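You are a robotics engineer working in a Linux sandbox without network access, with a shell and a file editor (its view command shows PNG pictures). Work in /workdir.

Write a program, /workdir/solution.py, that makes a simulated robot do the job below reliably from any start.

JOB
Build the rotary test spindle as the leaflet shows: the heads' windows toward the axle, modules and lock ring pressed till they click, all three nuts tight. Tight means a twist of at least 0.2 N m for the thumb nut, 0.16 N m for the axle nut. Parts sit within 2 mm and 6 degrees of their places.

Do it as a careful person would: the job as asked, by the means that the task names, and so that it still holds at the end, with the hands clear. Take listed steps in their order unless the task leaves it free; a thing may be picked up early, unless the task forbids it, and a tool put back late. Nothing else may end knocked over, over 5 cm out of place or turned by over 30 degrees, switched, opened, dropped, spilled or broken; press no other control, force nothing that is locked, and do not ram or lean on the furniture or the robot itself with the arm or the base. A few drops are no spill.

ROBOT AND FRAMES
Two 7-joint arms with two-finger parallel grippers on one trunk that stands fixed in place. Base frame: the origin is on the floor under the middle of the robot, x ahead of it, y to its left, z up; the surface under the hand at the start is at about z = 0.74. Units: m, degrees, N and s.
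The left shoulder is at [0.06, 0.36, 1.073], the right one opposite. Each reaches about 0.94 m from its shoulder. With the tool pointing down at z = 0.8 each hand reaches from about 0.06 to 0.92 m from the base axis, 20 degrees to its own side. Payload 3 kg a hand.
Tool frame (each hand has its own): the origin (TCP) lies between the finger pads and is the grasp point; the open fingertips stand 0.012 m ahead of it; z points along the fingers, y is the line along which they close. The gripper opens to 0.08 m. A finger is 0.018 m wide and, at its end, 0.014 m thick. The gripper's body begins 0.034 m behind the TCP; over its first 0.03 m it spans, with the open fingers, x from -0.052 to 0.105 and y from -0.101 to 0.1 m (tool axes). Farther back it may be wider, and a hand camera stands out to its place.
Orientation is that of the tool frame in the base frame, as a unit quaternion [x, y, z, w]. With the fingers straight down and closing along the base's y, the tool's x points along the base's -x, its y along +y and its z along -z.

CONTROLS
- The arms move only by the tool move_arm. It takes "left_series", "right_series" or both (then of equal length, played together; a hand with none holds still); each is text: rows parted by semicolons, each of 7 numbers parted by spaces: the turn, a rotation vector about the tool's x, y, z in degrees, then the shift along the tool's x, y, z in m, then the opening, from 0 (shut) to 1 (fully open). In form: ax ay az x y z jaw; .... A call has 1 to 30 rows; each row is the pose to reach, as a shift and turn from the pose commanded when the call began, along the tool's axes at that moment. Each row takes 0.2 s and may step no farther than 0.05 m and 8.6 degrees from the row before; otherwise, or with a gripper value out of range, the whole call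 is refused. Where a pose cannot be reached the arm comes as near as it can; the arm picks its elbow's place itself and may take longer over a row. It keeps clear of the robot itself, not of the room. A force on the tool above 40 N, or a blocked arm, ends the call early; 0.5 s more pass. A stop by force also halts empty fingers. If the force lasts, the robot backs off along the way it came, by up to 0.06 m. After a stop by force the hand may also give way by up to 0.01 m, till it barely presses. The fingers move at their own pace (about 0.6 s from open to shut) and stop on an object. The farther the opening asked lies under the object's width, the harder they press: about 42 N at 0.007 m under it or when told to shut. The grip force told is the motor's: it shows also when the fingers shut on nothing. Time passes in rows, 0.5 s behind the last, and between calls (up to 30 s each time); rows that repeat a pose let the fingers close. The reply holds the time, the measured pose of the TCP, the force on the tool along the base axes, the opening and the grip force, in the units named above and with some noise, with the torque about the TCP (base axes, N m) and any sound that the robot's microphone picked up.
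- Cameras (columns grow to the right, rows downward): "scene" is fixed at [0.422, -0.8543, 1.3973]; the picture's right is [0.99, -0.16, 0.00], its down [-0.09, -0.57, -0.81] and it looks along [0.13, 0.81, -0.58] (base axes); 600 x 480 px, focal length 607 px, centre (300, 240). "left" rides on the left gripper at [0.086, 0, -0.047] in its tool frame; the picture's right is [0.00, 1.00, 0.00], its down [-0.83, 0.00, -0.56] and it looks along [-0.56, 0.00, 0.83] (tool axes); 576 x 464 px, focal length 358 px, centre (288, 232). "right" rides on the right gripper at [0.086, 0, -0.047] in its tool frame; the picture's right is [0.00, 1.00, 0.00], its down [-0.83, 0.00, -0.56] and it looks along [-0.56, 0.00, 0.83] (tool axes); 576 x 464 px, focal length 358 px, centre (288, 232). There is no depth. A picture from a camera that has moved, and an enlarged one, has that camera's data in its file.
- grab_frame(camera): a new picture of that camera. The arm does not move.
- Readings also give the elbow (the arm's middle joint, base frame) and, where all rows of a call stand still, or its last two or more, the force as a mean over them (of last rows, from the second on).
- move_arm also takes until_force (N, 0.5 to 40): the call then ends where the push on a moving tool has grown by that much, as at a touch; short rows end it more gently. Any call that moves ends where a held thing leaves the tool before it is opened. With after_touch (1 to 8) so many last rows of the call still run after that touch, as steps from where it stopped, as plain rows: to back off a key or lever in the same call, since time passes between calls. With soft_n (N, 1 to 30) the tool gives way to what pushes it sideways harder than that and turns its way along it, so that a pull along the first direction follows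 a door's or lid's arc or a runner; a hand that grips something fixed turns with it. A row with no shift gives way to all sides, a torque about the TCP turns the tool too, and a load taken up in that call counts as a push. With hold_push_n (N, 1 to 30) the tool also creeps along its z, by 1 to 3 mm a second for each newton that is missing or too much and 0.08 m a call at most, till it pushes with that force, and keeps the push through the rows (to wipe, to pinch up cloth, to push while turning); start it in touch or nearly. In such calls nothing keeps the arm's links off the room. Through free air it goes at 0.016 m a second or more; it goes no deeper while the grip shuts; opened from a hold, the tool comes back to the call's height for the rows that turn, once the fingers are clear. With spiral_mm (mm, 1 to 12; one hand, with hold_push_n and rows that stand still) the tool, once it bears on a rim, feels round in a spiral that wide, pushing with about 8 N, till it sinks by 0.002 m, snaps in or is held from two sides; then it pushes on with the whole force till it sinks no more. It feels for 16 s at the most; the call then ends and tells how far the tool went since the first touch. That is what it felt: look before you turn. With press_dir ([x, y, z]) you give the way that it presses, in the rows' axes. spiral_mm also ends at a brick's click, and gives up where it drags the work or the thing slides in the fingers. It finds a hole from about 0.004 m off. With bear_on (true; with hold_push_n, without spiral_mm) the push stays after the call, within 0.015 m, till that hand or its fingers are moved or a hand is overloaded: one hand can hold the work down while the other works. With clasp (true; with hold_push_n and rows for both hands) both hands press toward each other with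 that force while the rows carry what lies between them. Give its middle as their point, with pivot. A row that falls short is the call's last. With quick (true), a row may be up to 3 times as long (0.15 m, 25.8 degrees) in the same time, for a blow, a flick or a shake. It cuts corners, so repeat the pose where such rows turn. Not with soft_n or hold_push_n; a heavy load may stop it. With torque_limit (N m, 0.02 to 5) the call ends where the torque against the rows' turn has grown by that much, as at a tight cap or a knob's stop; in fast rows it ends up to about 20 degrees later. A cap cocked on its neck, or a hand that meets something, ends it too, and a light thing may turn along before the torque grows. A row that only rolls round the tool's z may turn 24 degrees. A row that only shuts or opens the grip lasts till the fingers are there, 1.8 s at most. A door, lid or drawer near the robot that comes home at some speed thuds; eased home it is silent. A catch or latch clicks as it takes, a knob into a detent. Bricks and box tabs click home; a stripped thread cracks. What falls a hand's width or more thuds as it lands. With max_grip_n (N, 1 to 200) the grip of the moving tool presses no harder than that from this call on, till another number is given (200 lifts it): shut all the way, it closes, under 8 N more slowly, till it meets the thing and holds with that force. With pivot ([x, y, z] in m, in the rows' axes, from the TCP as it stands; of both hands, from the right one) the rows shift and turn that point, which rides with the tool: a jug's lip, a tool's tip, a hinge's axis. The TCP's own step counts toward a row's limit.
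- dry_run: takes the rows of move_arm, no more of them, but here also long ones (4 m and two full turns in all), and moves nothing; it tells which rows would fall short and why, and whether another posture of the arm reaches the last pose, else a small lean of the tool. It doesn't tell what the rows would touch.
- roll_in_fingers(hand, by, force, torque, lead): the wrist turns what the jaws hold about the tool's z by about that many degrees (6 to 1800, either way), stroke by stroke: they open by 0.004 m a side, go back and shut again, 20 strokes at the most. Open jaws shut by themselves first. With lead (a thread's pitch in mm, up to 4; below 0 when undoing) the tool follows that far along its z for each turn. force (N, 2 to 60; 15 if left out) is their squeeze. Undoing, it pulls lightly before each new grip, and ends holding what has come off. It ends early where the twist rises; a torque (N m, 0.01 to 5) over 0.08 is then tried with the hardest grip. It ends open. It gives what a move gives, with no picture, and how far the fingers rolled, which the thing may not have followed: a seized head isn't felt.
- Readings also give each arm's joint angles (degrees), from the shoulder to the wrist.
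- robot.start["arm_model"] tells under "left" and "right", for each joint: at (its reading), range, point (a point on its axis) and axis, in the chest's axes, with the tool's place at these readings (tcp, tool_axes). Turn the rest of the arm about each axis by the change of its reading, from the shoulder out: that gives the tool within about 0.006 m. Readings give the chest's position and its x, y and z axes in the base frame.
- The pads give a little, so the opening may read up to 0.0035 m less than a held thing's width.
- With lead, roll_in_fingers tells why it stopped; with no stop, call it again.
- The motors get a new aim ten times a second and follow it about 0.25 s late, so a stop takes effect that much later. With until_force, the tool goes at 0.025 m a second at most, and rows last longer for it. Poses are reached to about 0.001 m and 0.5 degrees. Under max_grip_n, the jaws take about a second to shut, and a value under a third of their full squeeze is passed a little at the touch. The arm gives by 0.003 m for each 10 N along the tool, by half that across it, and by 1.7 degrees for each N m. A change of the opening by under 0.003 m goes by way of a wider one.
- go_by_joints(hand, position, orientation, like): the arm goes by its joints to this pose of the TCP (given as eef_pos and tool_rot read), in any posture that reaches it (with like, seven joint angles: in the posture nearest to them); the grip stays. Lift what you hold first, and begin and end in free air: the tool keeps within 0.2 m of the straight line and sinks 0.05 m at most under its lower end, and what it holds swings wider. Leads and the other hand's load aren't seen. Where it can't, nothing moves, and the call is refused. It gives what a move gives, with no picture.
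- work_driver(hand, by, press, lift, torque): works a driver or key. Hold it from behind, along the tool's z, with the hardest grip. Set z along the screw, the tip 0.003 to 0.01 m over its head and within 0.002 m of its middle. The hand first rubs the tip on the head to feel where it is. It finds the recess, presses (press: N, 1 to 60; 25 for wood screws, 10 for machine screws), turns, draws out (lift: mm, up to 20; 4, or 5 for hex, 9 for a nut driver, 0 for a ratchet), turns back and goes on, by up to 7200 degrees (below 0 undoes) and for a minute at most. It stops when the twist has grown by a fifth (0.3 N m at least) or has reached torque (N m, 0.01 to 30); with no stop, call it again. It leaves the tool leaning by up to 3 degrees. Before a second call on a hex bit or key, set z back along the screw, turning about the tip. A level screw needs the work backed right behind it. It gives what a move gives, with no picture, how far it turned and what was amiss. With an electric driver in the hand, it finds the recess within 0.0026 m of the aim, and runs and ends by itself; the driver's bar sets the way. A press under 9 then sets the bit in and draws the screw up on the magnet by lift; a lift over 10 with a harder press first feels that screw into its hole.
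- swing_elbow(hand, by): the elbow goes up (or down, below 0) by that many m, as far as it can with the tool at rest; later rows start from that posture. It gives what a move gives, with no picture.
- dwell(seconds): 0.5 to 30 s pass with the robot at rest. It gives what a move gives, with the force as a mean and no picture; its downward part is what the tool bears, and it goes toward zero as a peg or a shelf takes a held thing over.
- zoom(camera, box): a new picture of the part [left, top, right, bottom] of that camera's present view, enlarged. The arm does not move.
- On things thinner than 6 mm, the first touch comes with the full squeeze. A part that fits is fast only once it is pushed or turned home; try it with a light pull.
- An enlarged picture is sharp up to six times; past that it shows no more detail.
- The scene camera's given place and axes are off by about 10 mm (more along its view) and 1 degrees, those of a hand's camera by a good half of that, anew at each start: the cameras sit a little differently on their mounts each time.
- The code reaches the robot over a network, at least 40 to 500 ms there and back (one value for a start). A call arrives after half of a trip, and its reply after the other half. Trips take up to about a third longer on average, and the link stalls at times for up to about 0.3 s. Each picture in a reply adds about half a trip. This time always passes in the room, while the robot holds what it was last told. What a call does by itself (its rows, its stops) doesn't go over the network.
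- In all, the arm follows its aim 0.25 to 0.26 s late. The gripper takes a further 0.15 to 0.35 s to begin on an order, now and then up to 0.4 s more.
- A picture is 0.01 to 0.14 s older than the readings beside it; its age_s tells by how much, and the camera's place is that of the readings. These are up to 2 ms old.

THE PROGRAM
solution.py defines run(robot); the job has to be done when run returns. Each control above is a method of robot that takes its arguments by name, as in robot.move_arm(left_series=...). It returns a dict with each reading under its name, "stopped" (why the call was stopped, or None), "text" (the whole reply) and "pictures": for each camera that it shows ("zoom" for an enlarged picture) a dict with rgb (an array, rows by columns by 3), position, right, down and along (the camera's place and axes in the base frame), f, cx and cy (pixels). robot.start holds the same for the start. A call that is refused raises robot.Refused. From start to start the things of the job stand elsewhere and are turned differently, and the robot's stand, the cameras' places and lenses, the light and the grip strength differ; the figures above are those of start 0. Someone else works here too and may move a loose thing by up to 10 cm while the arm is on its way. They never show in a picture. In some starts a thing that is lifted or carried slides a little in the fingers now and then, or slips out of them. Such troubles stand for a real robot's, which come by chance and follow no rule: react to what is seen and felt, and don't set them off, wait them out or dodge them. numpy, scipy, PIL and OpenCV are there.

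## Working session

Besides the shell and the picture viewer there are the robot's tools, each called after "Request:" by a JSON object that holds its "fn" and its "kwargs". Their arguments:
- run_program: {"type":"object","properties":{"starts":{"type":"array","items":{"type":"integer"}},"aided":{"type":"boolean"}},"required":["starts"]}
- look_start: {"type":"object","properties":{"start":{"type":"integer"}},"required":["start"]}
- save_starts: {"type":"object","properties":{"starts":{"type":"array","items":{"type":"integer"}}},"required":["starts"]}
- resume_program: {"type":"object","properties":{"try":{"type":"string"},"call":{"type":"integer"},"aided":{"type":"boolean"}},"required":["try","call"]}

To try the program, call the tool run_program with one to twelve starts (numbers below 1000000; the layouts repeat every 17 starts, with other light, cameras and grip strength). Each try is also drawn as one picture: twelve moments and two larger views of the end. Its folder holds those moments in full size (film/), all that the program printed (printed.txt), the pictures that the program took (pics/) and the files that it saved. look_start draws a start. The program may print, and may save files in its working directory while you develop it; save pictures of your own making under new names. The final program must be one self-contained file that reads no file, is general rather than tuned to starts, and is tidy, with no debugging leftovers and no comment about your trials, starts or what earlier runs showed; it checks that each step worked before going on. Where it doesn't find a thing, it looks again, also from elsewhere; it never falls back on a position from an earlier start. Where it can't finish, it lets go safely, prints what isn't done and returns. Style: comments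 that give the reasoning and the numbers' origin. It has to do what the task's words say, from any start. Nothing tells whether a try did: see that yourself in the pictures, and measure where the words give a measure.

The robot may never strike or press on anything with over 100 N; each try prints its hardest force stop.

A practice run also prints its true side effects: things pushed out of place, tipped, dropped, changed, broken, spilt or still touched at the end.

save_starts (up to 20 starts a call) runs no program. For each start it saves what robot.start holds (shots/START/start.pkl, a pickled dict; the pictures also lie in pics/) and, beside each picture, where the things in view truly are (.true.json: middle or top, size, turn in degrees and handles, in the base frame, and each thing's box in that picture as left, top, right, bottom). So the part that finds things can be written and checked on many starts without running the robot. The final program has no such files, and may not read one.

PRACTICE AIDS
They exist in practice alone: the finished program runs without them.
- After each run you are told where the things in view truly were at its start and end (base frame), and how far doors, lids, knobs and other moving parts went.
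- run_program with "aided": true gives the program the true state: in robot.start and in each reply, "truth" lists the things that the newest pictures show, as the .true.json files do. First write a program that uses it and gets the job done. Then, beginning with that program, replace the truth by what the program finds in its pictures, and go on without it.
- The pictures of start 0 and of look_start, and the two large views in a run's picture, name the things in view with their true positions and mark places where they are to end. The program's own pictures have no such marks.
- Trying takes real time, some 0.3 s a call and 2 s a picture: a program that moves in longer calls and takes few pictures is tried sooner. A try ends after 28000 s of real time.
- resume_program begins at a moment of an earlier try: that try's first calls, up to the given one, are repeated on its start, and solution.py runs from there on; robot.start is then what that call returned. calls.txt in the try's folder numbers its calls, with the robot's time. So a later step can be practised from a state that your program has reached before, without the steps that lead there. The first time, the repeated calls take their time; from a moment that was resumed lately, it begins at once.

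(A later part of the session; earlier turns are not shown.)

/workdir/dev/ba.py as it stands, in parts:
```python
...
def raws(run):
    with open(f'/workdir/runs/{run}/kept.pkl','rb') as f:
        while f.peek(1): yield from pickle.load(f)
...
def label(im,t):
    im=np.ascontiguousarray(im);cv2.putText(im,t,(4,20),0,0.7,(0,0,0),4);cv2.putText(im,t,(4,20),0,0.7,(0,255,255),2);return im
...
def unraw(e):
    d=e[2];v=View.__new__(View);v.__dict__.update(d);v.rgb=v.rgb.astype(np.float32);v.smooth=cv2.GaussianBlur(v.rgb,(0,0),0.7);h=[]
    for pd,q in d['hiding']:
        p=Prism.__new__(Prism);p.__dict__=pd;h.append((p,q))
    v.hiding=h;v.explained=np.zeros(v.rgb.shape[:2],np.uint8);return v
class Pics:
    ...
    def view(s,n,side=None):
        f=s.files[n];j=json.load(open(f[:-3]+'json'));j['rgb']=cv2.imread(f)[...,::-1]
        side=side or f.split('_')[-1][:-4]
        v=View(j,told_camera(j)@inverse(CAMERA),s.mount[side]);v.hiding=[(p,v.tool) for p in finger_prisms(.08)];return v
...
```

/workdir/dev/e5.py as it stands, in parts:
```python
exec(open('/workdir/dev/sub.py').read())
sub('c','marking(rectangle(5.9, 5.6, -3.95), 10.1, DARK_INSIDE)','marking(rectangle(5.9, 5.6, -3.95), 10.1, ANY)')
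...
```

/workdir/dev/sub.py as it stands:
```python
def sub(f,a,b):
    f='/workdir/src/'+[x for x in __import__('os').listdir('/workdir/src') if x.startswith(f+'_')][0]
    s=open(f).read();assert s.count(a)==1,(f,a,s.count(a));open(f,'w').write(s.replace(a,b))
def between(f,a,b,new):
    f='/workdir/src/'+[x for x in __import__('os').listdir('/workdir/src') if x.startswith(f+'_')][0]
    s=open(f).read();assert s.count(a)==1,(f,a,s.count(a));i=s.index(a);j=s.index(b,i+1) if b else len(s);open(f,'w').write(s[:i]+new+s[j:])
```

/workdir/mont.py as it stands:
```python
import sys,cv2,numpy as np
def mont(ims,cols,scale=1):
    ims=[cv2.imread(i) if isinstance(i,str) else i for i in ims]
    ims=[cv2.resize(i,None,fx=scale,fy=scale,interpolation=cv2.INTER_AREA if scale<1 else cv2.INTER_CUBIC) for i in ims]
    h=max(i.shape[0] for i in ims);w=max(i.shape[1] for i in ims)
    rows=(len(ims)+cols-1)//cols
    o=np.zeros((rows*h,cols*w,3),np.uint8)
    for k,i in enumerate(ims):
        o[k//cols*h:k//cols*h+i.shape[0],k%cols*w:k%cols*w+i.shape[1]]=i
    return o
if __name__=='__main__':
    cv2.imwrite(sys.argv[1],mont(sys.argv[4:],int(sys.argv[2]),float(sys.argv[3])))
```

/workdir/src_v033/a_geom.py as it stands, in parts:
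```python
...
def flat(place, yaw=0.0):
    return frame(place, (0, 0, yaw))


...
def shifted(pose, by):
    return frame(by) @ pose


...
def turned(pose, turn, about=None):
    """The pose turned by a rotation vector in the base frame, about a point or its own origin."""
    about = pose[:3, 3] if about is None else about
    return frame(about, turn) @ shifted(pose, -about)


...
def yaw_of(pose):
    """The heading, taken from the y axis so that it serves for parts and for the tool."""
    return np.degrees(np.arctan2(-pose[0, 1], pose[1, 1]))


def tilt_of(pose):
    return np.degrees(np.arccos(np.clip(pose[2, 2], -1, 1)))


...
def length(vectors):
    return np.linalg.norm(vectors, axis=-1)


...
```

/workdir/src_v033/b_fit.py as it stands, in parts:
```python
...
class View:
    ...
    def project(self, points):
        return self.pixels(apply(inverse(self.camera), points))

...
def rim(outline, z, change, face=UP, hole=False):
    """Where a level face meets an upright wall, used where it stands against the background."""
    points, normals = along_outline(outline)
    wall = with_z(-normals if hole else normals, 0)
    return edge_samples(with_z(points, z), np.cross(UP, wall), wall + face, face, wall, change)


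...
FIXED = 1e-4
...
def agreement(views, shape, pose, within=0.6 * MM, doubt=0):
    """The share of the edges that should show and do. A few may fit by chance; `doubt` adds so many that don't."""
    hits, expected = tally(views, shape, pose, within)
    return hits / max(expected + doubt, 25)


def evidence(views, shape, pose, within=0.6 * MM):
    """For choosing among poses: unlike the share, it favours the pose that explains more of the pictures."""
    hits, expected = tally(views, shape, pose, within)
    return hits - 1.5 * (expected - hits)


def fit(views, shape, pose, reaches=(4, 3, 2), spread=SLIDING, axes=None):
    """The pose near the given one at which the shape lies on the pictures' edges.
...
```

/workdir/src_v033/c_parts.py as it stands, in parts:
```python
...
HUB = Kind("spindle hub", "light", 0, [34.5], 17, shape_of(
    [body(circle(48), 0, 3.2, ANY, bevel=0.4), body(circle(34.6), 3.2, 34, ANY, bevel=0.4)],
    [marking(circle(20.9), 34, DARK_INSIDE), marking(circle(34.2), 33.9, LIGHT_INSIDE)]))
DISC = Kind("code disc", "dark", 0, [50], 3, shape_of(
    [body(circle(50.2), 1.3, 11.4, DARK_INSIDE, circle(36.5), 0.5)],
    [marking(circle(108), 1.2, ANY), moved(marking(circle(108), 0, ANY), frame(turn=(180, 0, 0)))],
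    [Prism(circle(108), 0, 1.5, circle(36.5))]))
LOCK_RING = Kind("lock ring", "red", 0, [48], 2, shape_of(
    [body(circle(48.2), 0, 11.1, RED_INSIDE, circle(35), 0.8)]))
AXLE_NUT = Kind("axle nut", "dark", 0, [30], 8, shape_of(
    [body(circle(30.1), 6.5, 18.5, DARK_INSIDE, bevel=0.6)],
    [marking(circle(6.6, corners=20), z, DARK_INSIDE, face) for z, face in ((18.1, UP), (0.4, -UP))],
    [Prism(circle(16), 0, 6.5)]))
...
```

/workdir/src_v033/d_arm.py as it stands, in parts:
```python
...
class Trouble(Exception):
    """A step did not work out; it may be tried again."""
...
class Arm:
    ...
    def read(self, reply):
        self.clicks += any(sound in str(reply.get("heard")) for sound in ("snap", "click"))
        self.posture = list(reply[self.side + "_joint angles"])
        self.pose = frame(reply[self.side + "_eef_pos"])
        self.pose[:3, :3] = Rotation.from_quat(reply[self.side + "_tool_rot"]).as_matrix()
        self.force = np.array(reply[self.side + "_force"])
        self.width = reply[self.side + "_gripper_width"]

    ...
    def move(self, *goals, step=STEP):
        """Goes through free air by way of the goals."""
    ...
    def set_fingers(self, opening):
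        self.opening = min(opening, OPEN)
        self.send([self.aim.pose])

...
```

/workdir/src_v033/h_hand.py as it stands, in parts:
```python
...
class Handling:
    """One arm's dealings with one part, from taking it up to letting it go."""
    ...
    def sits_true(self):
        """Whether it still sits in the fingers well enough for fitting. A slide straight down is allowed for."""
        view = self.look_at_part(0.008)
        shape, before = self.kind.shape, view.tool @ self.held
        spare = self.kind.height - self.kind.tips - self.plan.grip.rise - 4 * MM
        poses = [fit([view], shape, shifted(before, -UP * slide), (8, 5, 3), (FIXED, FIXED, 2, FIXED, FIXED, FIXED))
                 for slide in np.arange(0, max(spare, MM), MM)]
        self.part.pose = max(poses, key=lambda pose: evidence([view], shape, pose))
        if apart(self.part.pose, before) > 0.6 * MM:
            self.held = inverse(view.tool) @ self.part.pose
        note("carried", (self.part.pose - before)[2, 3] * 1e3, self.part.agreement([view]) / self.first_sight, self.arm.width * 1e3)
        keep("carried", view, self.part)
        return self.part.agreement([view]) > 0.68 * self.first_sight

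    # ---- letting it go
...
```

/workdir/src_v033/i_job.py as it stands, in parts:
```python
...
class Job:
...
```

View /workdir/v/a.png

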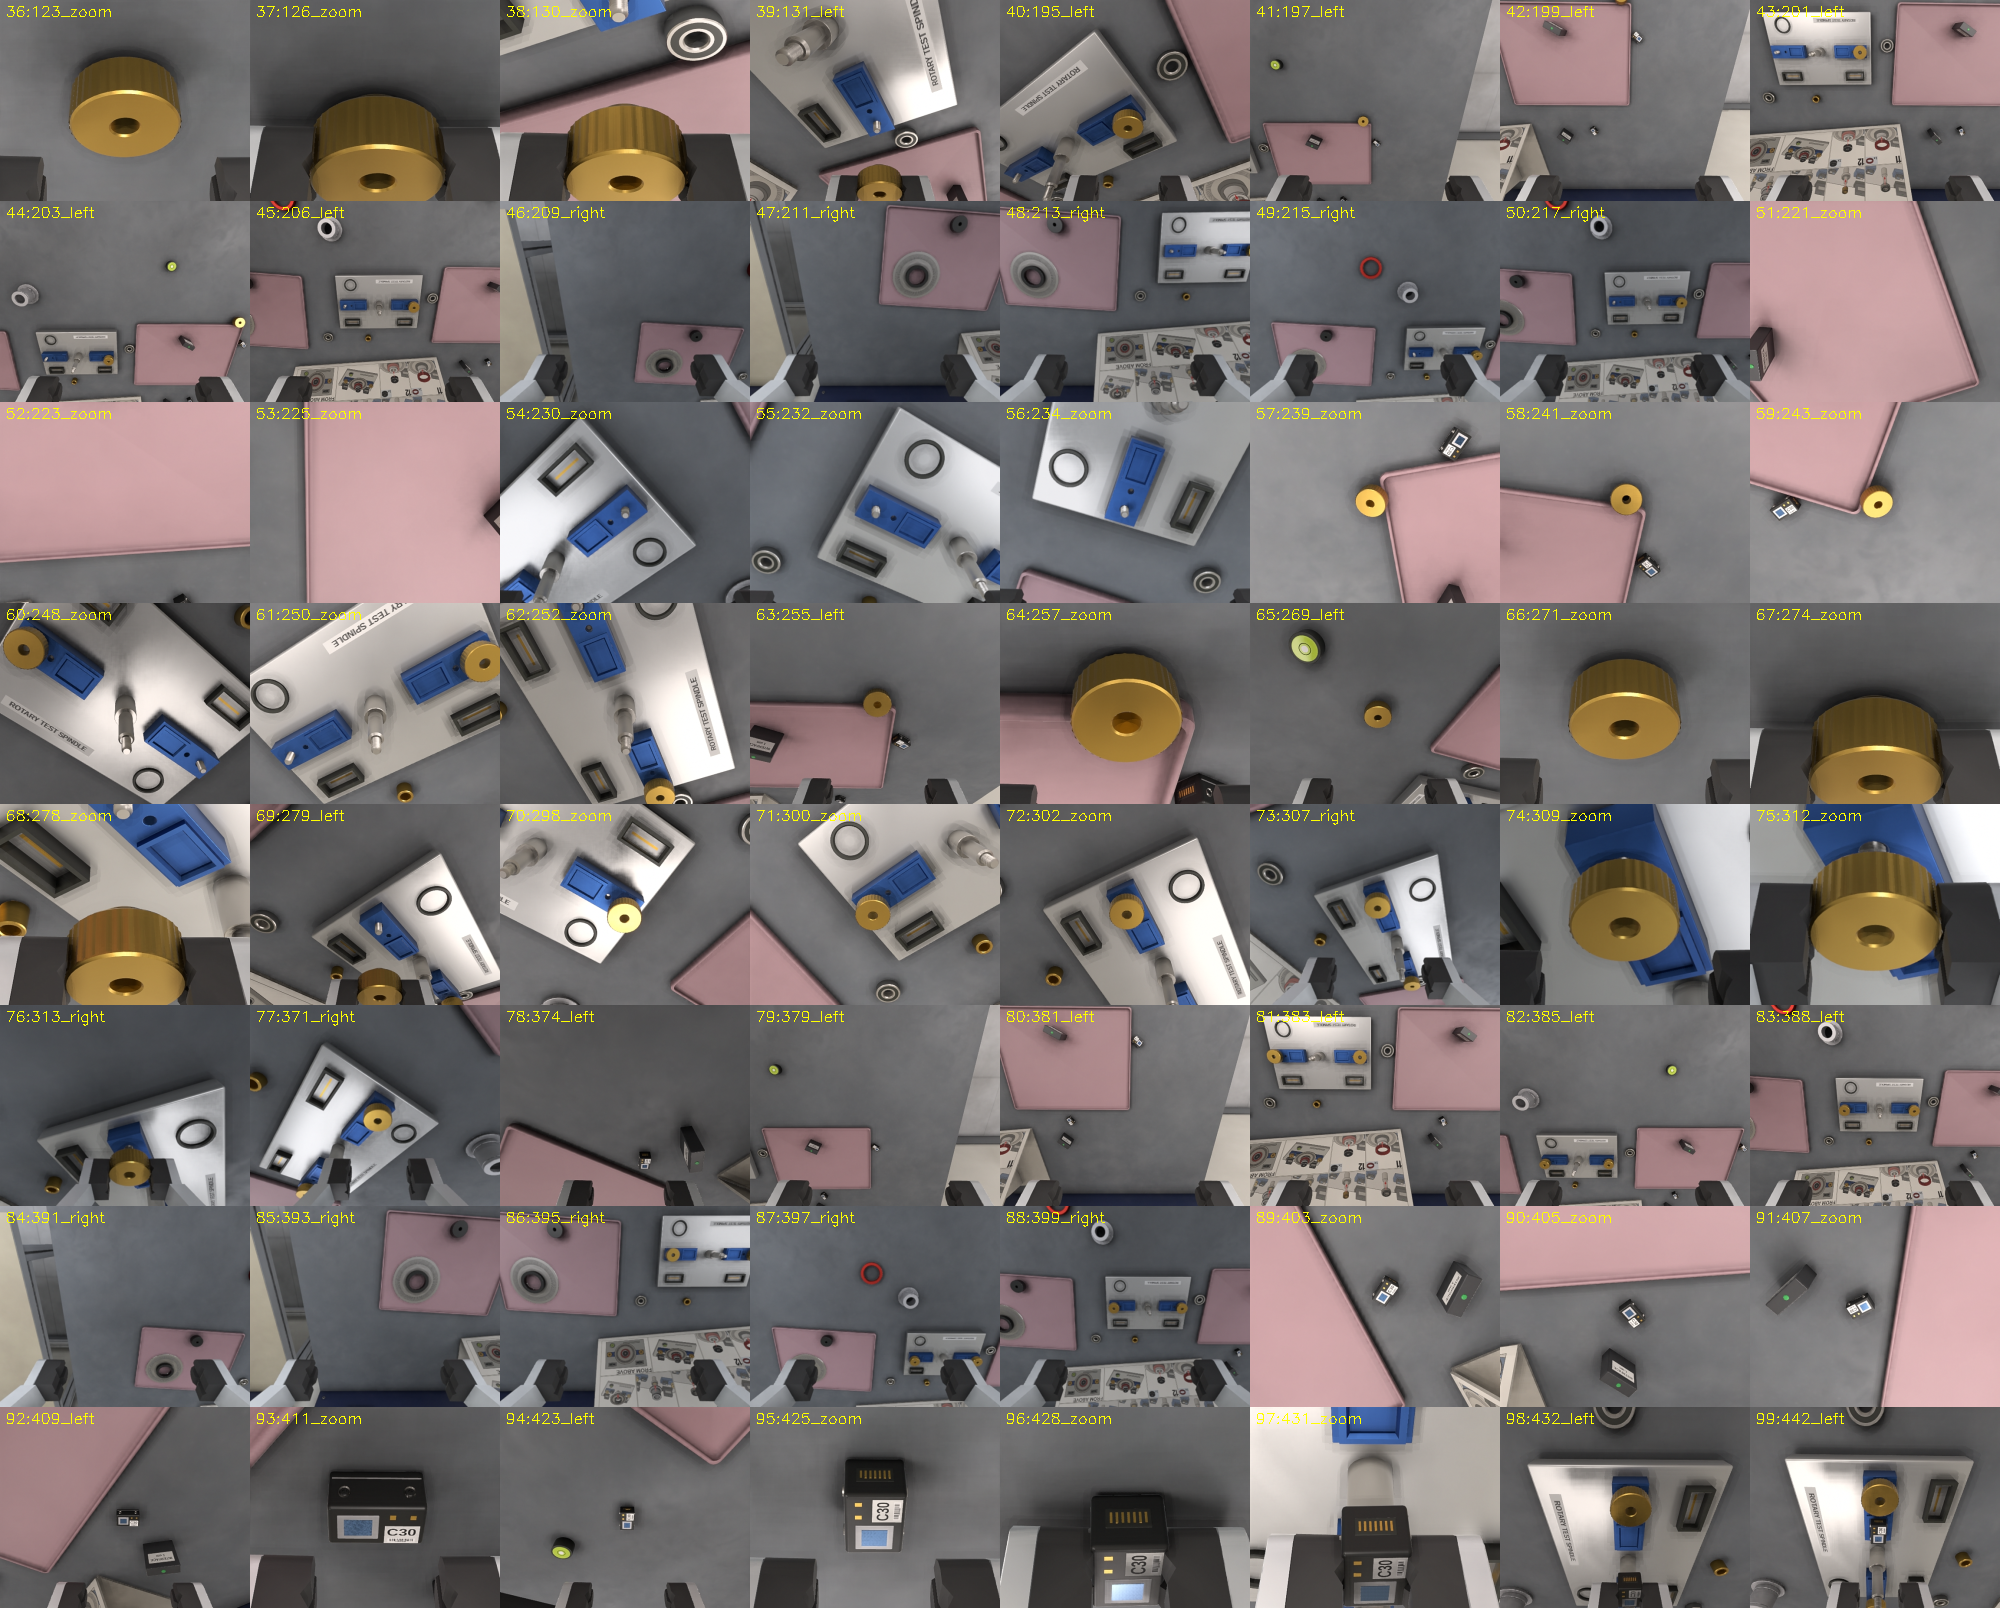

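```bash
cd /workdir; cat > dev/e1.py <<'EOF'
exec(open('/workdir/dev/sub.py').read())
sub('h','''        return self.part.agreement([view]) > 0.68 * self.first_sight
''','''        if self.step.torque and self.sits_askew(view):      # such a nut could cross the thread
            return False
        return self.part.agreement([view]) > 0.68 * self.first_sight

    def sits_askew(self, view):
        """Whether it is clearly tipped about the fingers' closing line, as when it was leaning on a tray's rim."""
        shape, axes = self.kind.shape, flat(self.part.middle, yaw_of(view.tool))
        starts = [turned(self.part.pose, axes[:3, 1] * angle, axes[:3, 3]) for angle in (-24, -12, 12, 24)]
        poses = [fit([view], shape, start, (16, 10, 6, 4, 3), (2, 0.3, 2, FIXED, 10, FIXED), axes) for start in starts]
        tipped = max(poses, key=lambda pose: evidence([view], shape, pose))
        return tilt_of(tipped) > 5 and agreement([view], shape, tipped) > self.part.agreement([view]) + 0.08
''')
EOF
python3 dev/e1.py; rm v/shut.pkl v/carried.pkl; cat dev/p12.py dev/mk.py dev/tr.sh; for d in runs/032_*; do echo $d $(tail -1 $d/calls.txt); done
```

```text
_DROPS=[];_RNG=[]
_sits=Handling.sits_true
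def _st(self):
    if not _RNG: _RNG.append(np.random.default_rng(int(self.arm.focal*100+self.arm.pose[0,3]*1e5)))
    r=_RNG[0]
    if r.random()<(0.55 if STEPS.index(self.step)>8 else 0.3) and self.step not in _DROPS and len(_DROPS)<=STEPS.index(self.step)/2.6+0.5:
        _DROPS.append(self.step)
        arm=self.arm;arm.move(shifted(arm.aim.pose,(*r.normal(0,r.choice([0.002,0.005,0.009]),2),0.001)))
        arm.set_fingers(arm.width+0.008);arm.set_fingers(0)
        raise Trouble('DROP')
    return _sits(self)
Handling.sits_true=_st
_print=print
def print(*a,**k):
    if k or not str(a[0]).startswith('Trying'): _print(*a,**k)
# mk.py [rundir call]: dev build, optionally with a saved state
import sys,glob,pickle,base64,zlib
s=''.join(open(f).read() for f in sorted(glob.glob('/workdir/src/[a-z]_*.py')))
if len(sys.argv)>2:
    s+='\n_CALL=%s\n_STATE=%r\n'%(sys.argv[2],base64.b64encode(zlib.compress(pickle.load(open(f'/workdir/runs/{sys.argv[1]}/cp.pkl','rb'))[int(sys.argv[2])])))
if len(sys.argv) in(2,4): s+=open(sys.argv[-1]).read()
s+=open('/workdir/dev/wrap.py').read()
compile(s,'solution.py','exec');open('/workdir/solution.py','w').write(s)
python3 /workdir/dev/sum.py "$@" | sed -E 's/ <[0-9]+ go_by[^>]*>//g; s/ [LrP]-?[0-9]+\.[0-9]//g; s/ [0-9]+[TF][0-9]+//g; s/ ST0.0 \.*//; s/<snap>//; s/ \((left|right) hand\): the held thing left the tool; the/ SLIP/; s/is not where it was/GONE/; s/(head|interface|ball|bubble|spindle|code|read|bearing) (bracket|module|bearing|level|hub|disc|head|spacer)/\2/g' | grep -E '==|!|<@' | cut -c1-260
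runs/032_start34 1186 3666.3 s go_by_joints
runs/032_start37 1455 4446.5 s move_arm
runs/032_start38 1343 3358.5 s move_arm
runs/032_start39 804 2049.7 s go_by_joints
runs/032_start40 1492 4541.4 s go_by_joints
runs/032_start41 1210 2629.1 s move_arm
runs/032_start42 1076 3473.9 s go_by_joints
runs/032_start43 1369 4245.7 s move_arm
runs/032_start44 1849 5081.3 s move_arm
runs/032_start45 1880 5760.4 s go_by_joints
```

```bash
cd /workdir; cat > dev/p13.py <<'EOF'
_DROPS=[];_RNG=[]
_sits=Handling.sits_true
def _st(self):
    if not _RNG: _RNG.append(np.random.default_rng(int(self.arm.focal*100+self.arm.pose[0,3]*1e5)))
    r=_RNG[0]
    if self.step not in _DROPS:
        _DROPS.append(self.step)
        if r.random()<{HUB:.8,LOCK_RING:.6,AXLE_NUT:.7,DISC:.3}.get(self.kind,0):
            arm=self.arm;arm.move(shifted(arm.aim.pose,(*r.normal(0,r.choice([0.004,0.008]),2),0.001)))
            arm.set_fingers(arm.width+0.008);arm.set_fingers(0)
            raise Trouble('DROP')
    return _sits(self)
Handling.sits_true=_st
Job.ATTEMPTS=10
_print=print
def print(*a,**k):
    if k or not str(a[0]).startswith('Trying'): _print(*a,**k)
EOF
python3 dev/mk.py dev/p13.py
```

```text
(no output)
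```

Request:
{"fn": "run_program", "kwargs": {"starts": [47,64,46,48,49,50]}}

```text
start 47: the program ran to its end; ended at 4015 s after 1344 calls; force stops 0; side effects: none; picture: runs/037_start47/film.png
truly, at the start (base frame, m): head bracket middle [0.696, 0.225, 0.751], turned -64.0 degrees; read head middle [0.548, -0.022, 0.745], turned 22.0 degrees; ball bearing middle [0.772, -0.554, 0.744], turned 17.0 degrees; head bracket middle [0.591, 0.083, 0.751], turned 100.0 degrees; read head middle [0.534, -0.094, 0.745], turned -177.0 degrees; ball bearing middle [0.635, -0.374, 0.748], turned -26.0 degrees; bubble level middle [0.613, 0.143, 0.75], turned -166.0 degrees; bearing spacer middle [0.763, -0.192, 0.746], turned -69.0 degrees; spindle hub middle [0.485, -0.036, 0.757], turned -41.0 degrees; code disc middle [0.733, -0.415, 0.75], turned -81.0 degrees; thumb nut middle [0.755, 0.328, 0.748], turned 158.0 degrees; interface module middle [0.823, 0.121, 0.756], turned -105.0 degrees; thumb nut middle [0.872, 0.089, 0.747], turned 87.0 degrees; interface module middle [0.765, -0.049, 0.756], turned 103.0 degrees; lock ring middle [0.504, -0.361, 0.745], turned 6.0 degrees; axle nut middle [0.84, -0.538, 0.749], turned -161.0 degrees
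truly, at the end (base frame, m): head bracket middle [0.659, -0.181, 0.763], turned -90.0 degrees; read head middle [0.659, -0.076, 0.773], turned 90.0 degrees; ball bearing middle [0.659, -0.12, 0.802], turned 114.0 degrees; head bracket middle [0.659, -0.06, 0.763], turned 90.0 degrees; read head middle [0.659, -0.165, 0.773], turned -90.0 degrees; bubble level middle [0.611, -0.187, 0.762], turned 150.0 degrees; spindle hub middle [0.659, -0.12, 0.793], turned 164.0 degrees; code disc middle [0.659, -0.12, 0.786], turned -54.0 degrees; thumb nut middle [0.659, -0.04, 0.775], turned -73.0 degrees; interface module middle [0.709, -0.186, 0.772], turned -90.0 degrees; thumb nut middle [0.659, -0.2, 0.775], turned 127.0 degrees; interface module middle [0.709, -0.054, 0.772], turned 90.0 degrees; lock ring middle [0.659, -0.12, 0.798], turned 28.0 degrees; axle nut middle [0.634, -0.188, 0.775], turned 170.0 degrees; kitting tray middle [0.692, -0.377, 0.744], turned -93.0 degrees
Stopped, as no axle nut was found.
Not fitted: axle nut.

start 64: the program ran to its end; ended at 1418 s after 746 calls; force stops 0; side effects: none; picture: runs/037_start64/film.png
truly, at the start (base frame, m): head bracket middle [0.696, 0.225, 0.751], turned -64.0 degrees; read head middle [0.548, -0.022, 0.745], turned 22.0 degrees; ball bearing middle [0.772, -0.554, 0.744], turned 17.0 degrees; head bracket middle [0.591, 0.083, 0.751], turned 100.0 degrees; read head middle [0.534, -0.095, 0.745], turned -177.0 degrees; ball bearing middle [0.635, -0.374, 0.748], turned -26.0 degrees; bubble level middle [0.613, 0.142, 0.75], turned -166.0 degrees; bearing spacer middle [0.763, -0.192, 0.746], turned -69.0 degrees; spindle hub middle [0.485, -0.036, 0.757], turned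 -41.0 degrees; code disc middle [0.733, -0.415, 0.75], turned -81.0 degrees; thumb nut middle [0.755, 0.328, 0.748], turned 158.0 degrees; interface module middle [0.823, 0.121, 0.756], turned -105.0 degrees; thumb nut middle [0.872, 0.089, 0.747], turned 87.0 degrees; interface module middle [0.765, -0.05, 0.756], turned 103.0 degrees; lock ring middle [0.504, -0.361, 0.745], turned 6.0 degrees; axle nut middle [0.839, -0.538, 0.749], turned -161.0 degrees
truly, at the end (base frame, m): head bracket middle [0.659, -0.18, 0.763], turned -89.0 degrees; ball bearing middle [0.659, -0.119, 0.802], turned 35.0 degrees; head bracket middle [0.659, -0.059, 0.763], turned 91.0 degrees; read head middle [0.659, -0.164, 0.773], turned -90.0 degrees; bubble level middle [0.612, -0.186, 0.762], turned 145.0 degrees; spindle hub middle [0.658, -0.119, 0.793], turned -57.0 degrees; code disc middle [0.658, -0.12, 0.786], turned -49.0 degrees; thumb nut middle [0.658, -0.039, 0.775], turned -74.0 degrees; interface module middle [0.71, -0.185, 0.772], turned -89.0 degrees; thumb nut middle [0.66, -0.199, 0.775], turned 107.0 degrees; interface module middle [0.708, -0.053, 0.772], turned 90.0 degrees; lock ring middle [0.658, -0.119, 0.798], turned 164.0 degrees; axle nut middle [0.659, -0.119, 0.816], turned 16.0 degrees; kitting tray middle [0.692, -0.378, 0.744], turned -93.0 degrees
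The spindle is built.

start 46: the program ran to its end; ended at 2228 s after 1049 calls; force stops 0; side effects: none; picture: runs/037_start46/film.png
truly, at the start (base frame, m): head bracket middle [0.611, 0.221, 0.751], turned 51.0 degrees; read head middle [0.858, 0.19, 0.745], turned -143.0 degrees; ball bearing middle [0.782, -0.193, 0.744], turned -175.0 degrees; head bracket middle [0.73, 0.237, 0.751], turned 12.0 degrees; read head middle [0.581, 0.059, 0.749], turned 73.0 degrees; ball bearing middle [0.813, -0.413, 0.744], turned 48.0 degrees; bubble level middle [0.751, 0.29, 0.75], turned 75.0 degrees; bearing spacer middle [0.521, -0.179, 0.746], turned -143.0 degrees; spindle hub middle [0.606, -0.409, 0.761], turned -24.0 degrees; code disc middle [0.705, -0.46, 0.75], turned -90.0 degrees; thumb nut middle [0.625, 0.086, 0.751], turned 78.0 degrees; interface module middle [0.792, 0.119, 0.756], turned -125.0 degrees; thumb nut middle [0.679, 0.071, 0.751], turned 149.0 degrees; interface module middle [0.404, 0.184, 0.756], turned 6.0 degrees; lock ring middle [0.641, -0.299, 0.749], turned -9.0 degrees; axle nut middle [0.798, -0.306, 0.749], turned -89.0 degrees
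truly, at the end (base frame, m): head bracket middle [0.659, -0.059, 0.763], turned 89.0 degrees; read head middle [0.658, -0.164, 0.773], turned -90.0 degrees; head bracket middle [0.658, -0.18, 0.763], turned -90.0 degrees; read head middle [0.659, -0.075, 0.773], turned 89.0 degrees; ball bearing middle [0.659, -0.12, 0.802], turned 170.0 degrees; bubble level middle [0.611, -0.185, 0.762], turned -18.0 degrees; spindle hub middle [0.659, -0.12, 0.793], turned -99.0 degrees; code disc middle [0.659, -0.12, 0.786], turned -7.0 degrees; thumb nut middle [0.659, -0.04, 0.775], turned -174.0 degrees; interface module middle [0.709, -0.186, 0.772], turned -90.0 degrees; thumb nut middle [0.659, -0.2, 0.775], turned -118.0 degrees; interface module middle [0.709, -0.054, 0.772], turned -90.0 degrees; lock ring middle [0.659, -0.12, 0.798], turned 20.0 degrees; axle nut middle [0.659, -0.12, 0.816], turned 84.0 degrees; kitting tray middle [0.675, -0.405, 0.744], turned -90.0 degrees
The spindle is built.

start 48: the program ran to its end; ended at 1618 s after 754 calls; force stops 0; side effects: none; picture: runs/037_start48/film.png
truly, at the start (base frame, m): head bracket middle [0.403, 0.051, 0.747], turned -26.0 degrees; read head middle [0.499, -0.038, 0.745], turned 41.0 degrees; ball bearing middle [0.349, -0.242, 0.744], turned 49.0 degrees; head bracket middle [0.57, 0.386, 0.747], turned -79.0 degrees; read head middle [0.548, 0.319, 0.749], turned 118.0 degrees; ball bearing middle [0.758, -0.379, 0.744], turned -104.0 degrees; bubble level middle [0.816, 0.133, 0.746], turned 122.0 degrees; bearing spacer middle [0.426, 0.0, 0.746], turned 124.0 degrees; spindle hub middle [0.653, -0.528, 0.757], turned 24.0 degrees; code disc middle [0.616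, -0.372, 0.75], turned -22.0 degrees; thumb nut middle [0.462, 0.292, 0.747], turned -1.0 degrees; interface module middle [0.576, 0.209, 0.76], turned -72.0 degrees; thumb nut middle [0.752, 0.199, 0.747], turned 27.0 degrees; interface module middle [0.475, 0.101, 0.756], turned -21.0 degrees; lock ring middle [0.413, -0.301, 0.745], turned -166.0 degrees; axle nut middle [0.718, -0.178, 0.749], turned 148.0 degrees
truly, at the end (base frame, m): head bracket middle [0.608, -0.009, 0.763], turned 90.0 degrees; read head middle [0.608, -0.024, 0.773], turned 90.0 degrees; head bracket middle [0.608, -0.13, 0.763], turned -90.0 degrees; bubble level middle [0.561, -0.135, 0.762], turned 114.0 degrees; spindle hub middle [0.609, -0.069, 0.793], turned 22.0 degrees; code disc middle [0.609, -0.069, 0.786], turned 1.0 degrees; thumb nut middle [0.608, 0.011, 0.775], turned 94.0 degrees; interface module middle [0.658, -0.003, 0.772], turned -90.0 degrees; thumb nut middle [0.608, -0.149, 0.775], turned 63.0 degrees; interface module middle [0.658, -0.135, 0.772], turned -90.0 degrees; lock ring middle [0.609, -0.069, 0.798], turned -149.0 degrees; axle nut middle [0.608, -0.069, 0.816], turned -58.0 degrees; kitting tray middle [0.625, -0.355, 0.744], turned -90.0 degrees; kitting tray middle [0.625, 0.215, 0.744], turned -90.0 degrees
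The spindle is built.

start 49: the program ran to its end; ended at 2861 s after 1124 calls; force stops 0; side effects: none; picture: runs/037_start49/film.png
truly, at the start (base frame, m): head bracket middle [0.365, 0.142, 0.747], turned -96.0 degrees; read head middle [0.704, 0.046, 0.749], turned -135.0 degrees; ball bearing middle [0.623, -0.339, 0.748], turned 17.0 degrees; head bracket middle [0.835, 0.187, 0.747], turned 57.0 degrees; read head middle [0.508, 0.299, 0.745], turned -2.0 degrees; ball bearing middle [0.753, -0.18, 0.744], turned 8.0 degrees; bubble level middle [0.777, 0.258, 0.746], turned 154.0 degrees; bearing spacer middle [0.431, -0.123, 0.746], turned 124.0 degrees; spindle hub middle [0.763, -0.469, 0.757], turned -171.0 degrees; code disc middle [0.655, -0.46, 0.75], turned -90.0 degrees; thumb nut middle [0.683, 0.189, 0.751], turned 3.0 degrees; interface module middle [0.568, 0.319, 0.756], turned 78.0 degrees; thumb nut middle [0.63, 0.264, 0.751], turned -70.0 degrees; interface module middle [0.651, 0.364, 0.756], turned 110.0 degrees; lock ring middle [0.369, -0.378, 0.745], turned 6.0 degrees; axle nut middle [0.386, -0.308, 0.749], turned -37.0 degrees
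truly, at the end (base frame, m): head bracket middle [0.608, -0.061, 0.763], turned 91.0 degrees; read head middle [0.608, -0.076, 0.773], turned 91.0 degrees; ball bearing middle [0.609, -0.121, 0.782], turned 37.0 degrees; head bracket middle [0.609, -0.181, 0.763], turned -89.0 degrees; read head middle [0.609, -0.166, 0.773], turned -89.0 degrees; ball bearing middle [0.445, -0.06, 0.744], turned 112.0 degrees; bubble level middle [0.562, -0.187, 0.762], turned 72.0 degrees; bearing spacer middle [0.609, -0.121, 0.792], turned 116.0 degrees; spindle hub middle [0.445, -0.06, 0.757], turned -91.0 degrees; code disc middle [0.655, -0.46, 0.75], turned -90.0 degrees; thumb nut middle [0.61, -0.201, 0.775], turned 71.0 degrees; interface module middle [0.66, -0.186, 0.772], turned 91.0 degrees; thumb nut middle [0.608, -0.041, 0.775], turned 17.0 degrees; interface module middle [0.658, -0.054, 0.772], turned 91.0 degrees; lock ring middle [0.369, -0.378, 0.745], turned 6.0 degrees; axle nut middle [0.386, -0.308, 0.749], turned -37.0 degrees
Stopped, as no ball bearing was found.
Not fitted: ball bearing, spindle hub, code disc, lock ring, axle nut.

start 50: the program ran to its end; ended at 1587 s after 820 calls; force stops 0; side effects: none; picture: runs/037_start50/film.png
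truly, at the start (base frame, m): head bracket middle [0.473, 0.046, 0.747], turned 110.0 degrees; read head middle [0.715, -0.153, 0.745], turned -37.0 degrees; ball bearing middle [0.459, -0.475, 0.744], turned 105.0 degrees; head bracket middle [0.402, 0.095, 0.747], turned 104.0 degrees; read head middle [0.696, 0.321, 0.749], turned 25.0 degrees; ball bearing middle [0.663, -0.546, 0.744], turned -33.0 degrees; bubble level middle [0.65, 0.273, 0.75], turned 50.0 degrees; bearing spacer middle [0.716, -0.268, 0.75], turned 45.0 degrees; spindle hub middle [0.389, -0.287, 0.757], turned -8.0 degrees; code disc middle [0.645, -0.379, 0.75], turned -19.0 degrees; thumb nut middle [0.813, 0.375, 0.747], turned -170.0 degrees; interface module middle [0.565, 0.299, 0.76], turned 13.0 degrees; thumb nut middle [0.666, 0.187, 0.751], turned -65.0 degrees; interface module middle [0.588, 0.222, 0.76], turned -61.0 degrees; lock ring middle [0.444, -0.2, 0.745], turned -96.0 degrees; axle nut middle [0.781, -0.359, 0.749], turned -127.0 degrees
truly, at the end (base frame, m): head bracket middle [0.608, -0.13, 0.763], turned -89.0 degrees; read head middle [0.608, -0.114, 0.773], turned -90.0 degrees; head bracket middle [0.608, -0.009, 0.763], turned 90.0 degrees; bubble level middle [0.56, -0.135, 0.762], turned -32.0 degrees; spindle hub middle [0.608, -0.069, 0.793], turned 12.0 degrees; code disc middle [0.607, -0.069, 0.786], turned -78.0 degrees; thumb nut middle [0.608, -0.149, 0.775], turned -101.0 degrees; interface module middle [0.658, -0.135, 0.772], turned -90.0 degrees; thumb nut middle [0.608, 0.011, 0.775], turned 28.0 degrees; interface module middle [0.658, -0.003, 0.772], turned -90.0 degrees; lock ring middle [0.608, -0.069, 0.798], turned -158.0 degrees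; axle nut middle [0.608, -0.069, 0.816], turned -107.0 degrees; kitting tray middle [0.625, -0.355, 0.744], turned -90.0 degrees
The spindle is built.
```

```bash
cd /workdir; python3 dev/final.py; for d in runs/037_*; do echo "== $d"; grep -a "TROUBLE\|STAGE\|=====.*" $d/log.txt | grep -a -B1 "TROUBLE\|STAGE" | grep -av '^--' | sed -E 's/^ *# *//; s/===== */@/; s/\[[^]]*\]//; s/([0-9]\.[0-9])[0-9]+/\1/g' | cut -c1-60 | tr '\n' '|' | cut -c1-1300; echo; done
```

```text
unused {'run', '_'} undefined {'Rotation', 'refusal', 'copy', 'cv2', 'itertools', 'functools', 'np', 'mishap'} 2093 lines
== runs/037_start46
@read head checkpoint 237|STAGE  15.0 0|@interface module checkpoint 321|STAGE  0.0 0|@spindle hub checkpoint 426|TROUBLE DROP|@spindle hub checkpoint 493|STAGE  -75.0 0|@spindle hub checkpoint 506|STAGE  0.0 0|@ball bearing checkpoint 531|TROUBLE no ball bearing was found|@ball bearing checkpoint 568|STAGE  0.0 0|@bearing spacer checkpoint 594|TROUBLE no bearing spacer was found|@bearing spacer checkpoint 622|STAGE  -97.6 -90|@bearing spacer checkpoint 638|STAGE  -61.0 0|@code disc checkpoint 723|TROUBLE DROP|@code disc checkpoint 775|STAGE  26.7 0|@lock ring checkpoint 819|TROUBLE DROP|@lock ring checkpoint 872|STAGE  30.7 0|@axle nut checkpoint 912|TROUBLE DROP|@axle nut checkpoint 963|STAGE  -40.0 0|

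== runs/037_start47
@thumb nut checkpoint 82|TROUBLE the thumb nut is not where it was|@thumb nut checkpoint 121|STAGE  -2.7 0|@thumb nut checkpoint 210|TROUBLE the thumb nut is not where it was|@thumb nut checkpoint 250|STAGE  29.0 0|@interface module checkpoint 421|STAGE  8.0 0|@ball bearing checkpoint 502|TROUBLE stopped in row 11 (right hand): the held thing left |@ball bearing checkpoint 551|STAGE  -0.1 0|@spindle hub checkpoint 592|TROUBLE DROP|@spindle hub checkpoint 666|STAGE  -150.6 -90|@spindle hub checkpoint 679|TROUBLE the spindle hub is not where it was|@spindle hub checkpoint 721|STAGE  -74.5 0|@axle nut checkpoint 799|STAGE  8.0 0|@axle nut checkpoint 812|TROUBLE DROP|@axle nut checkpoint 896|TROUBLE no axle nut was found|@axle nut checkpoint 958|TROUBLE no axle nut was found|@axle nut checkpoint 1020|TROUBLE no axle nut was found|@axle nut checkpoint 1081|TROUBLE no axle nut was found|@axle nut checkpoint 1145|TROUBLE no axle nut was found|@axle nut checkpoint 1209|TROUBLE no axle nut was found|@axle nut checkpoint 1274|TROUBLE no axle nut was found|@axle nut checkpoint 1342|TROUBLE no axle nut was found|

== runs/037_start48
@read head checkpoint 246|STAGE  0.0 0|@spindle hub checkpoint 404|TROUBLE DROP|@spindle hub checkpoint 454|STAGE  -139.2 -90|@spindle hub checkpoint 470|TROUBLE the spindle hub is not where it was|@spindle hub checkpoint 512|STAGE  55.0 0|@axle nut checkpoint 596|TROUBLE DROP|@axle nut checkpoint 648|STAGE  -151.8 -90|@axle nut checkpoint 671|STAGE  -68.0 0|

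== runs/037_start49
@head bracket checkpoint 41|STAGE  0.0 0|@head bracket checkpoint 74|STAGE  -15.0 0|@spindle hub checkpoint 415|TROUBLE DROP|@spindle hub checkpoint 473|STAGE  -16.4 0|@spindle hub checkpoint 486|TROUBLE the spindle hub is not where it was|@spindle hub checkpoint 531|STAGE  3.6 0|@ball bearing checkpoint 551|TROUBLE no ball bearing was found|@ball bearing checkpoint 610|TROUBLE no ball bearing was found|@ball bearing checkpoint 670|TROUBLE no ball bearing was found|@ball bearing checkpoint 733|TROUBLE no ball bearing was found|@ball bearing checkpoint 796|TROUBLE no ball bearing was found|@ball bearing checkpoint 861|TROUBLE no ball bearing was found|@ball bearing checkpoint 928|TROUBLE no ball bearing was found|@ball bearing checkpoint 995|TROUBLE no ball bearing was found|@ball bearing checkpoint 1055|TROUBLE no ball bearing was found|@ball bearing checkpoint 1122|TROUBLE no ball bearing was found|

== runs/037_start50
@spindle hub checkpoint 391|TROUBLE DROP|@code disc checkpoint 419|TROUBLE DROP|@code disc checkpoint 470|STAGE  -17.2 0|@lock ring checkpoint 515|TROUBLE stopped in row 10 (right hand): the held thing left |@lock ring checkpoint 556|TROUBLE DROP|@lock ring checkpoint 619|STAGE  -23.5 0|@axle nut checkpoint 662|TROUBLE DROP|@axle nut checkpoint 714|STAGE  -151.8 -90|@axle nut checkpoint 737|STAGE  -61.0 0|

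== runs/037_start64
@thumb nut checkpoint 82|TROUBLE the thumb nut is not where it was|@thumb nut checkpoint 123|STAGE  -2.8 0|@thumb nut checkpoint 212|TROUBLE the thumb nut is not where it was|@thumb nut checkpoint 252|TROUBLE the thumb nut is not where it was|@thumb nut checkpoint 295|STAGE  29.0 0|@interface module checkpoint 468|STAGE  8.0 0|@lock ring checkpoint 607|TROUBLE DROP|@lock ring checkpoint 629|STAGE  -19.6 0|@axle nut checkpoint 667|STAGE  8.0 0|
```

```bash
cd /workdir; sed -n '/axle nut checkpoint 812/,/checkpoint 1020/p' runs/037_start47/log.txt | grep -a "recognised\|missing" | cut -c1-150; cat > dev/t58.py <<'EOF'
exec(open('/workdir/dev/ba.py').read())
P=np.array([.634,-.188,.775]);ims=[]
for e in raws('037_start47'):
    if 830<e[0]<1020 and e[1]=='close':
        v=unraw(e)
        if length(v.project(P)-v.size/2)<70: ims.append(label(v.rgb.astype(np.uint8)[...,::-1],str(e[0])))
print(len(ims));ims=ims[:6]
while len(ims)<6: ims.append(ims[0]*0)
cv2.imwrite('v/a.png',np.vstack([np.hstack(ims[:3]),np.hstack(ims[3:6])]))
EOF
python3 dev/t58.py
```

```text
   # missing ['axle nut']
   # recognised axle nut [ 634.31 -181.81  775.56] 94.09 88.80 0.60
   # recognised axle nut [653.89 -90.51 781.32] 92.62 113.20 0.53
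   # recognised axle nut [ 643.19 -130.23  806.45] 36.31 1.12 0.55
   # recognised axle nut [611.15  36.69 760.99] 105.98 93.94 0.50
   # recognised axle nut [560.25  86.72 758.66] 96.73 4.00 0.43
   # recognised axle nut [568.91  78.92 753.15] 60.85 3.20 0.32
   # missing ['axle nut']
   # recognised axle nut [ 634.34 -181.94  775.41] 95.53 88.37 0.59
   # recognised axle nut [676.88 -93.62 786.61] 68.37 -131.03 0.62
   # recognised axle nut [ 615.74 -103.1   766.94] 34.30 -178.01 0.59
   # recognised axle nut [ 671.93 -132.84  804.81] 150.70 -77.59 0.66
   # recognised axle nut [559.09  85.   764.19] 96.33 -175.55 0.29
   # recognised axle nut [ 701.9  -113.76  766.99] 25.35 123.01 0.59
   # missing ['axle nut']
   # recognised axle nut [ 634.43 -181.98  775.65] 96.08 87.85 0.60
   # recognised axle nut [ 616.24 -128.62  771.  ] 52.29 -165.67 0.40
   # recognised axle nut [ 632.28 -103.05  787.22] 65.34 -36.48 0.55
   # recognised axle nut [562.04  62.89 758.66] 96.36 4.70 0.44
   # recognised axle nut [869.69  52.96 750.71] 42.89 -165.18 0.14
   # recognised axle nut [ 640.63 -128.78  805.53] 164.69 -153.44 0.62
9
```

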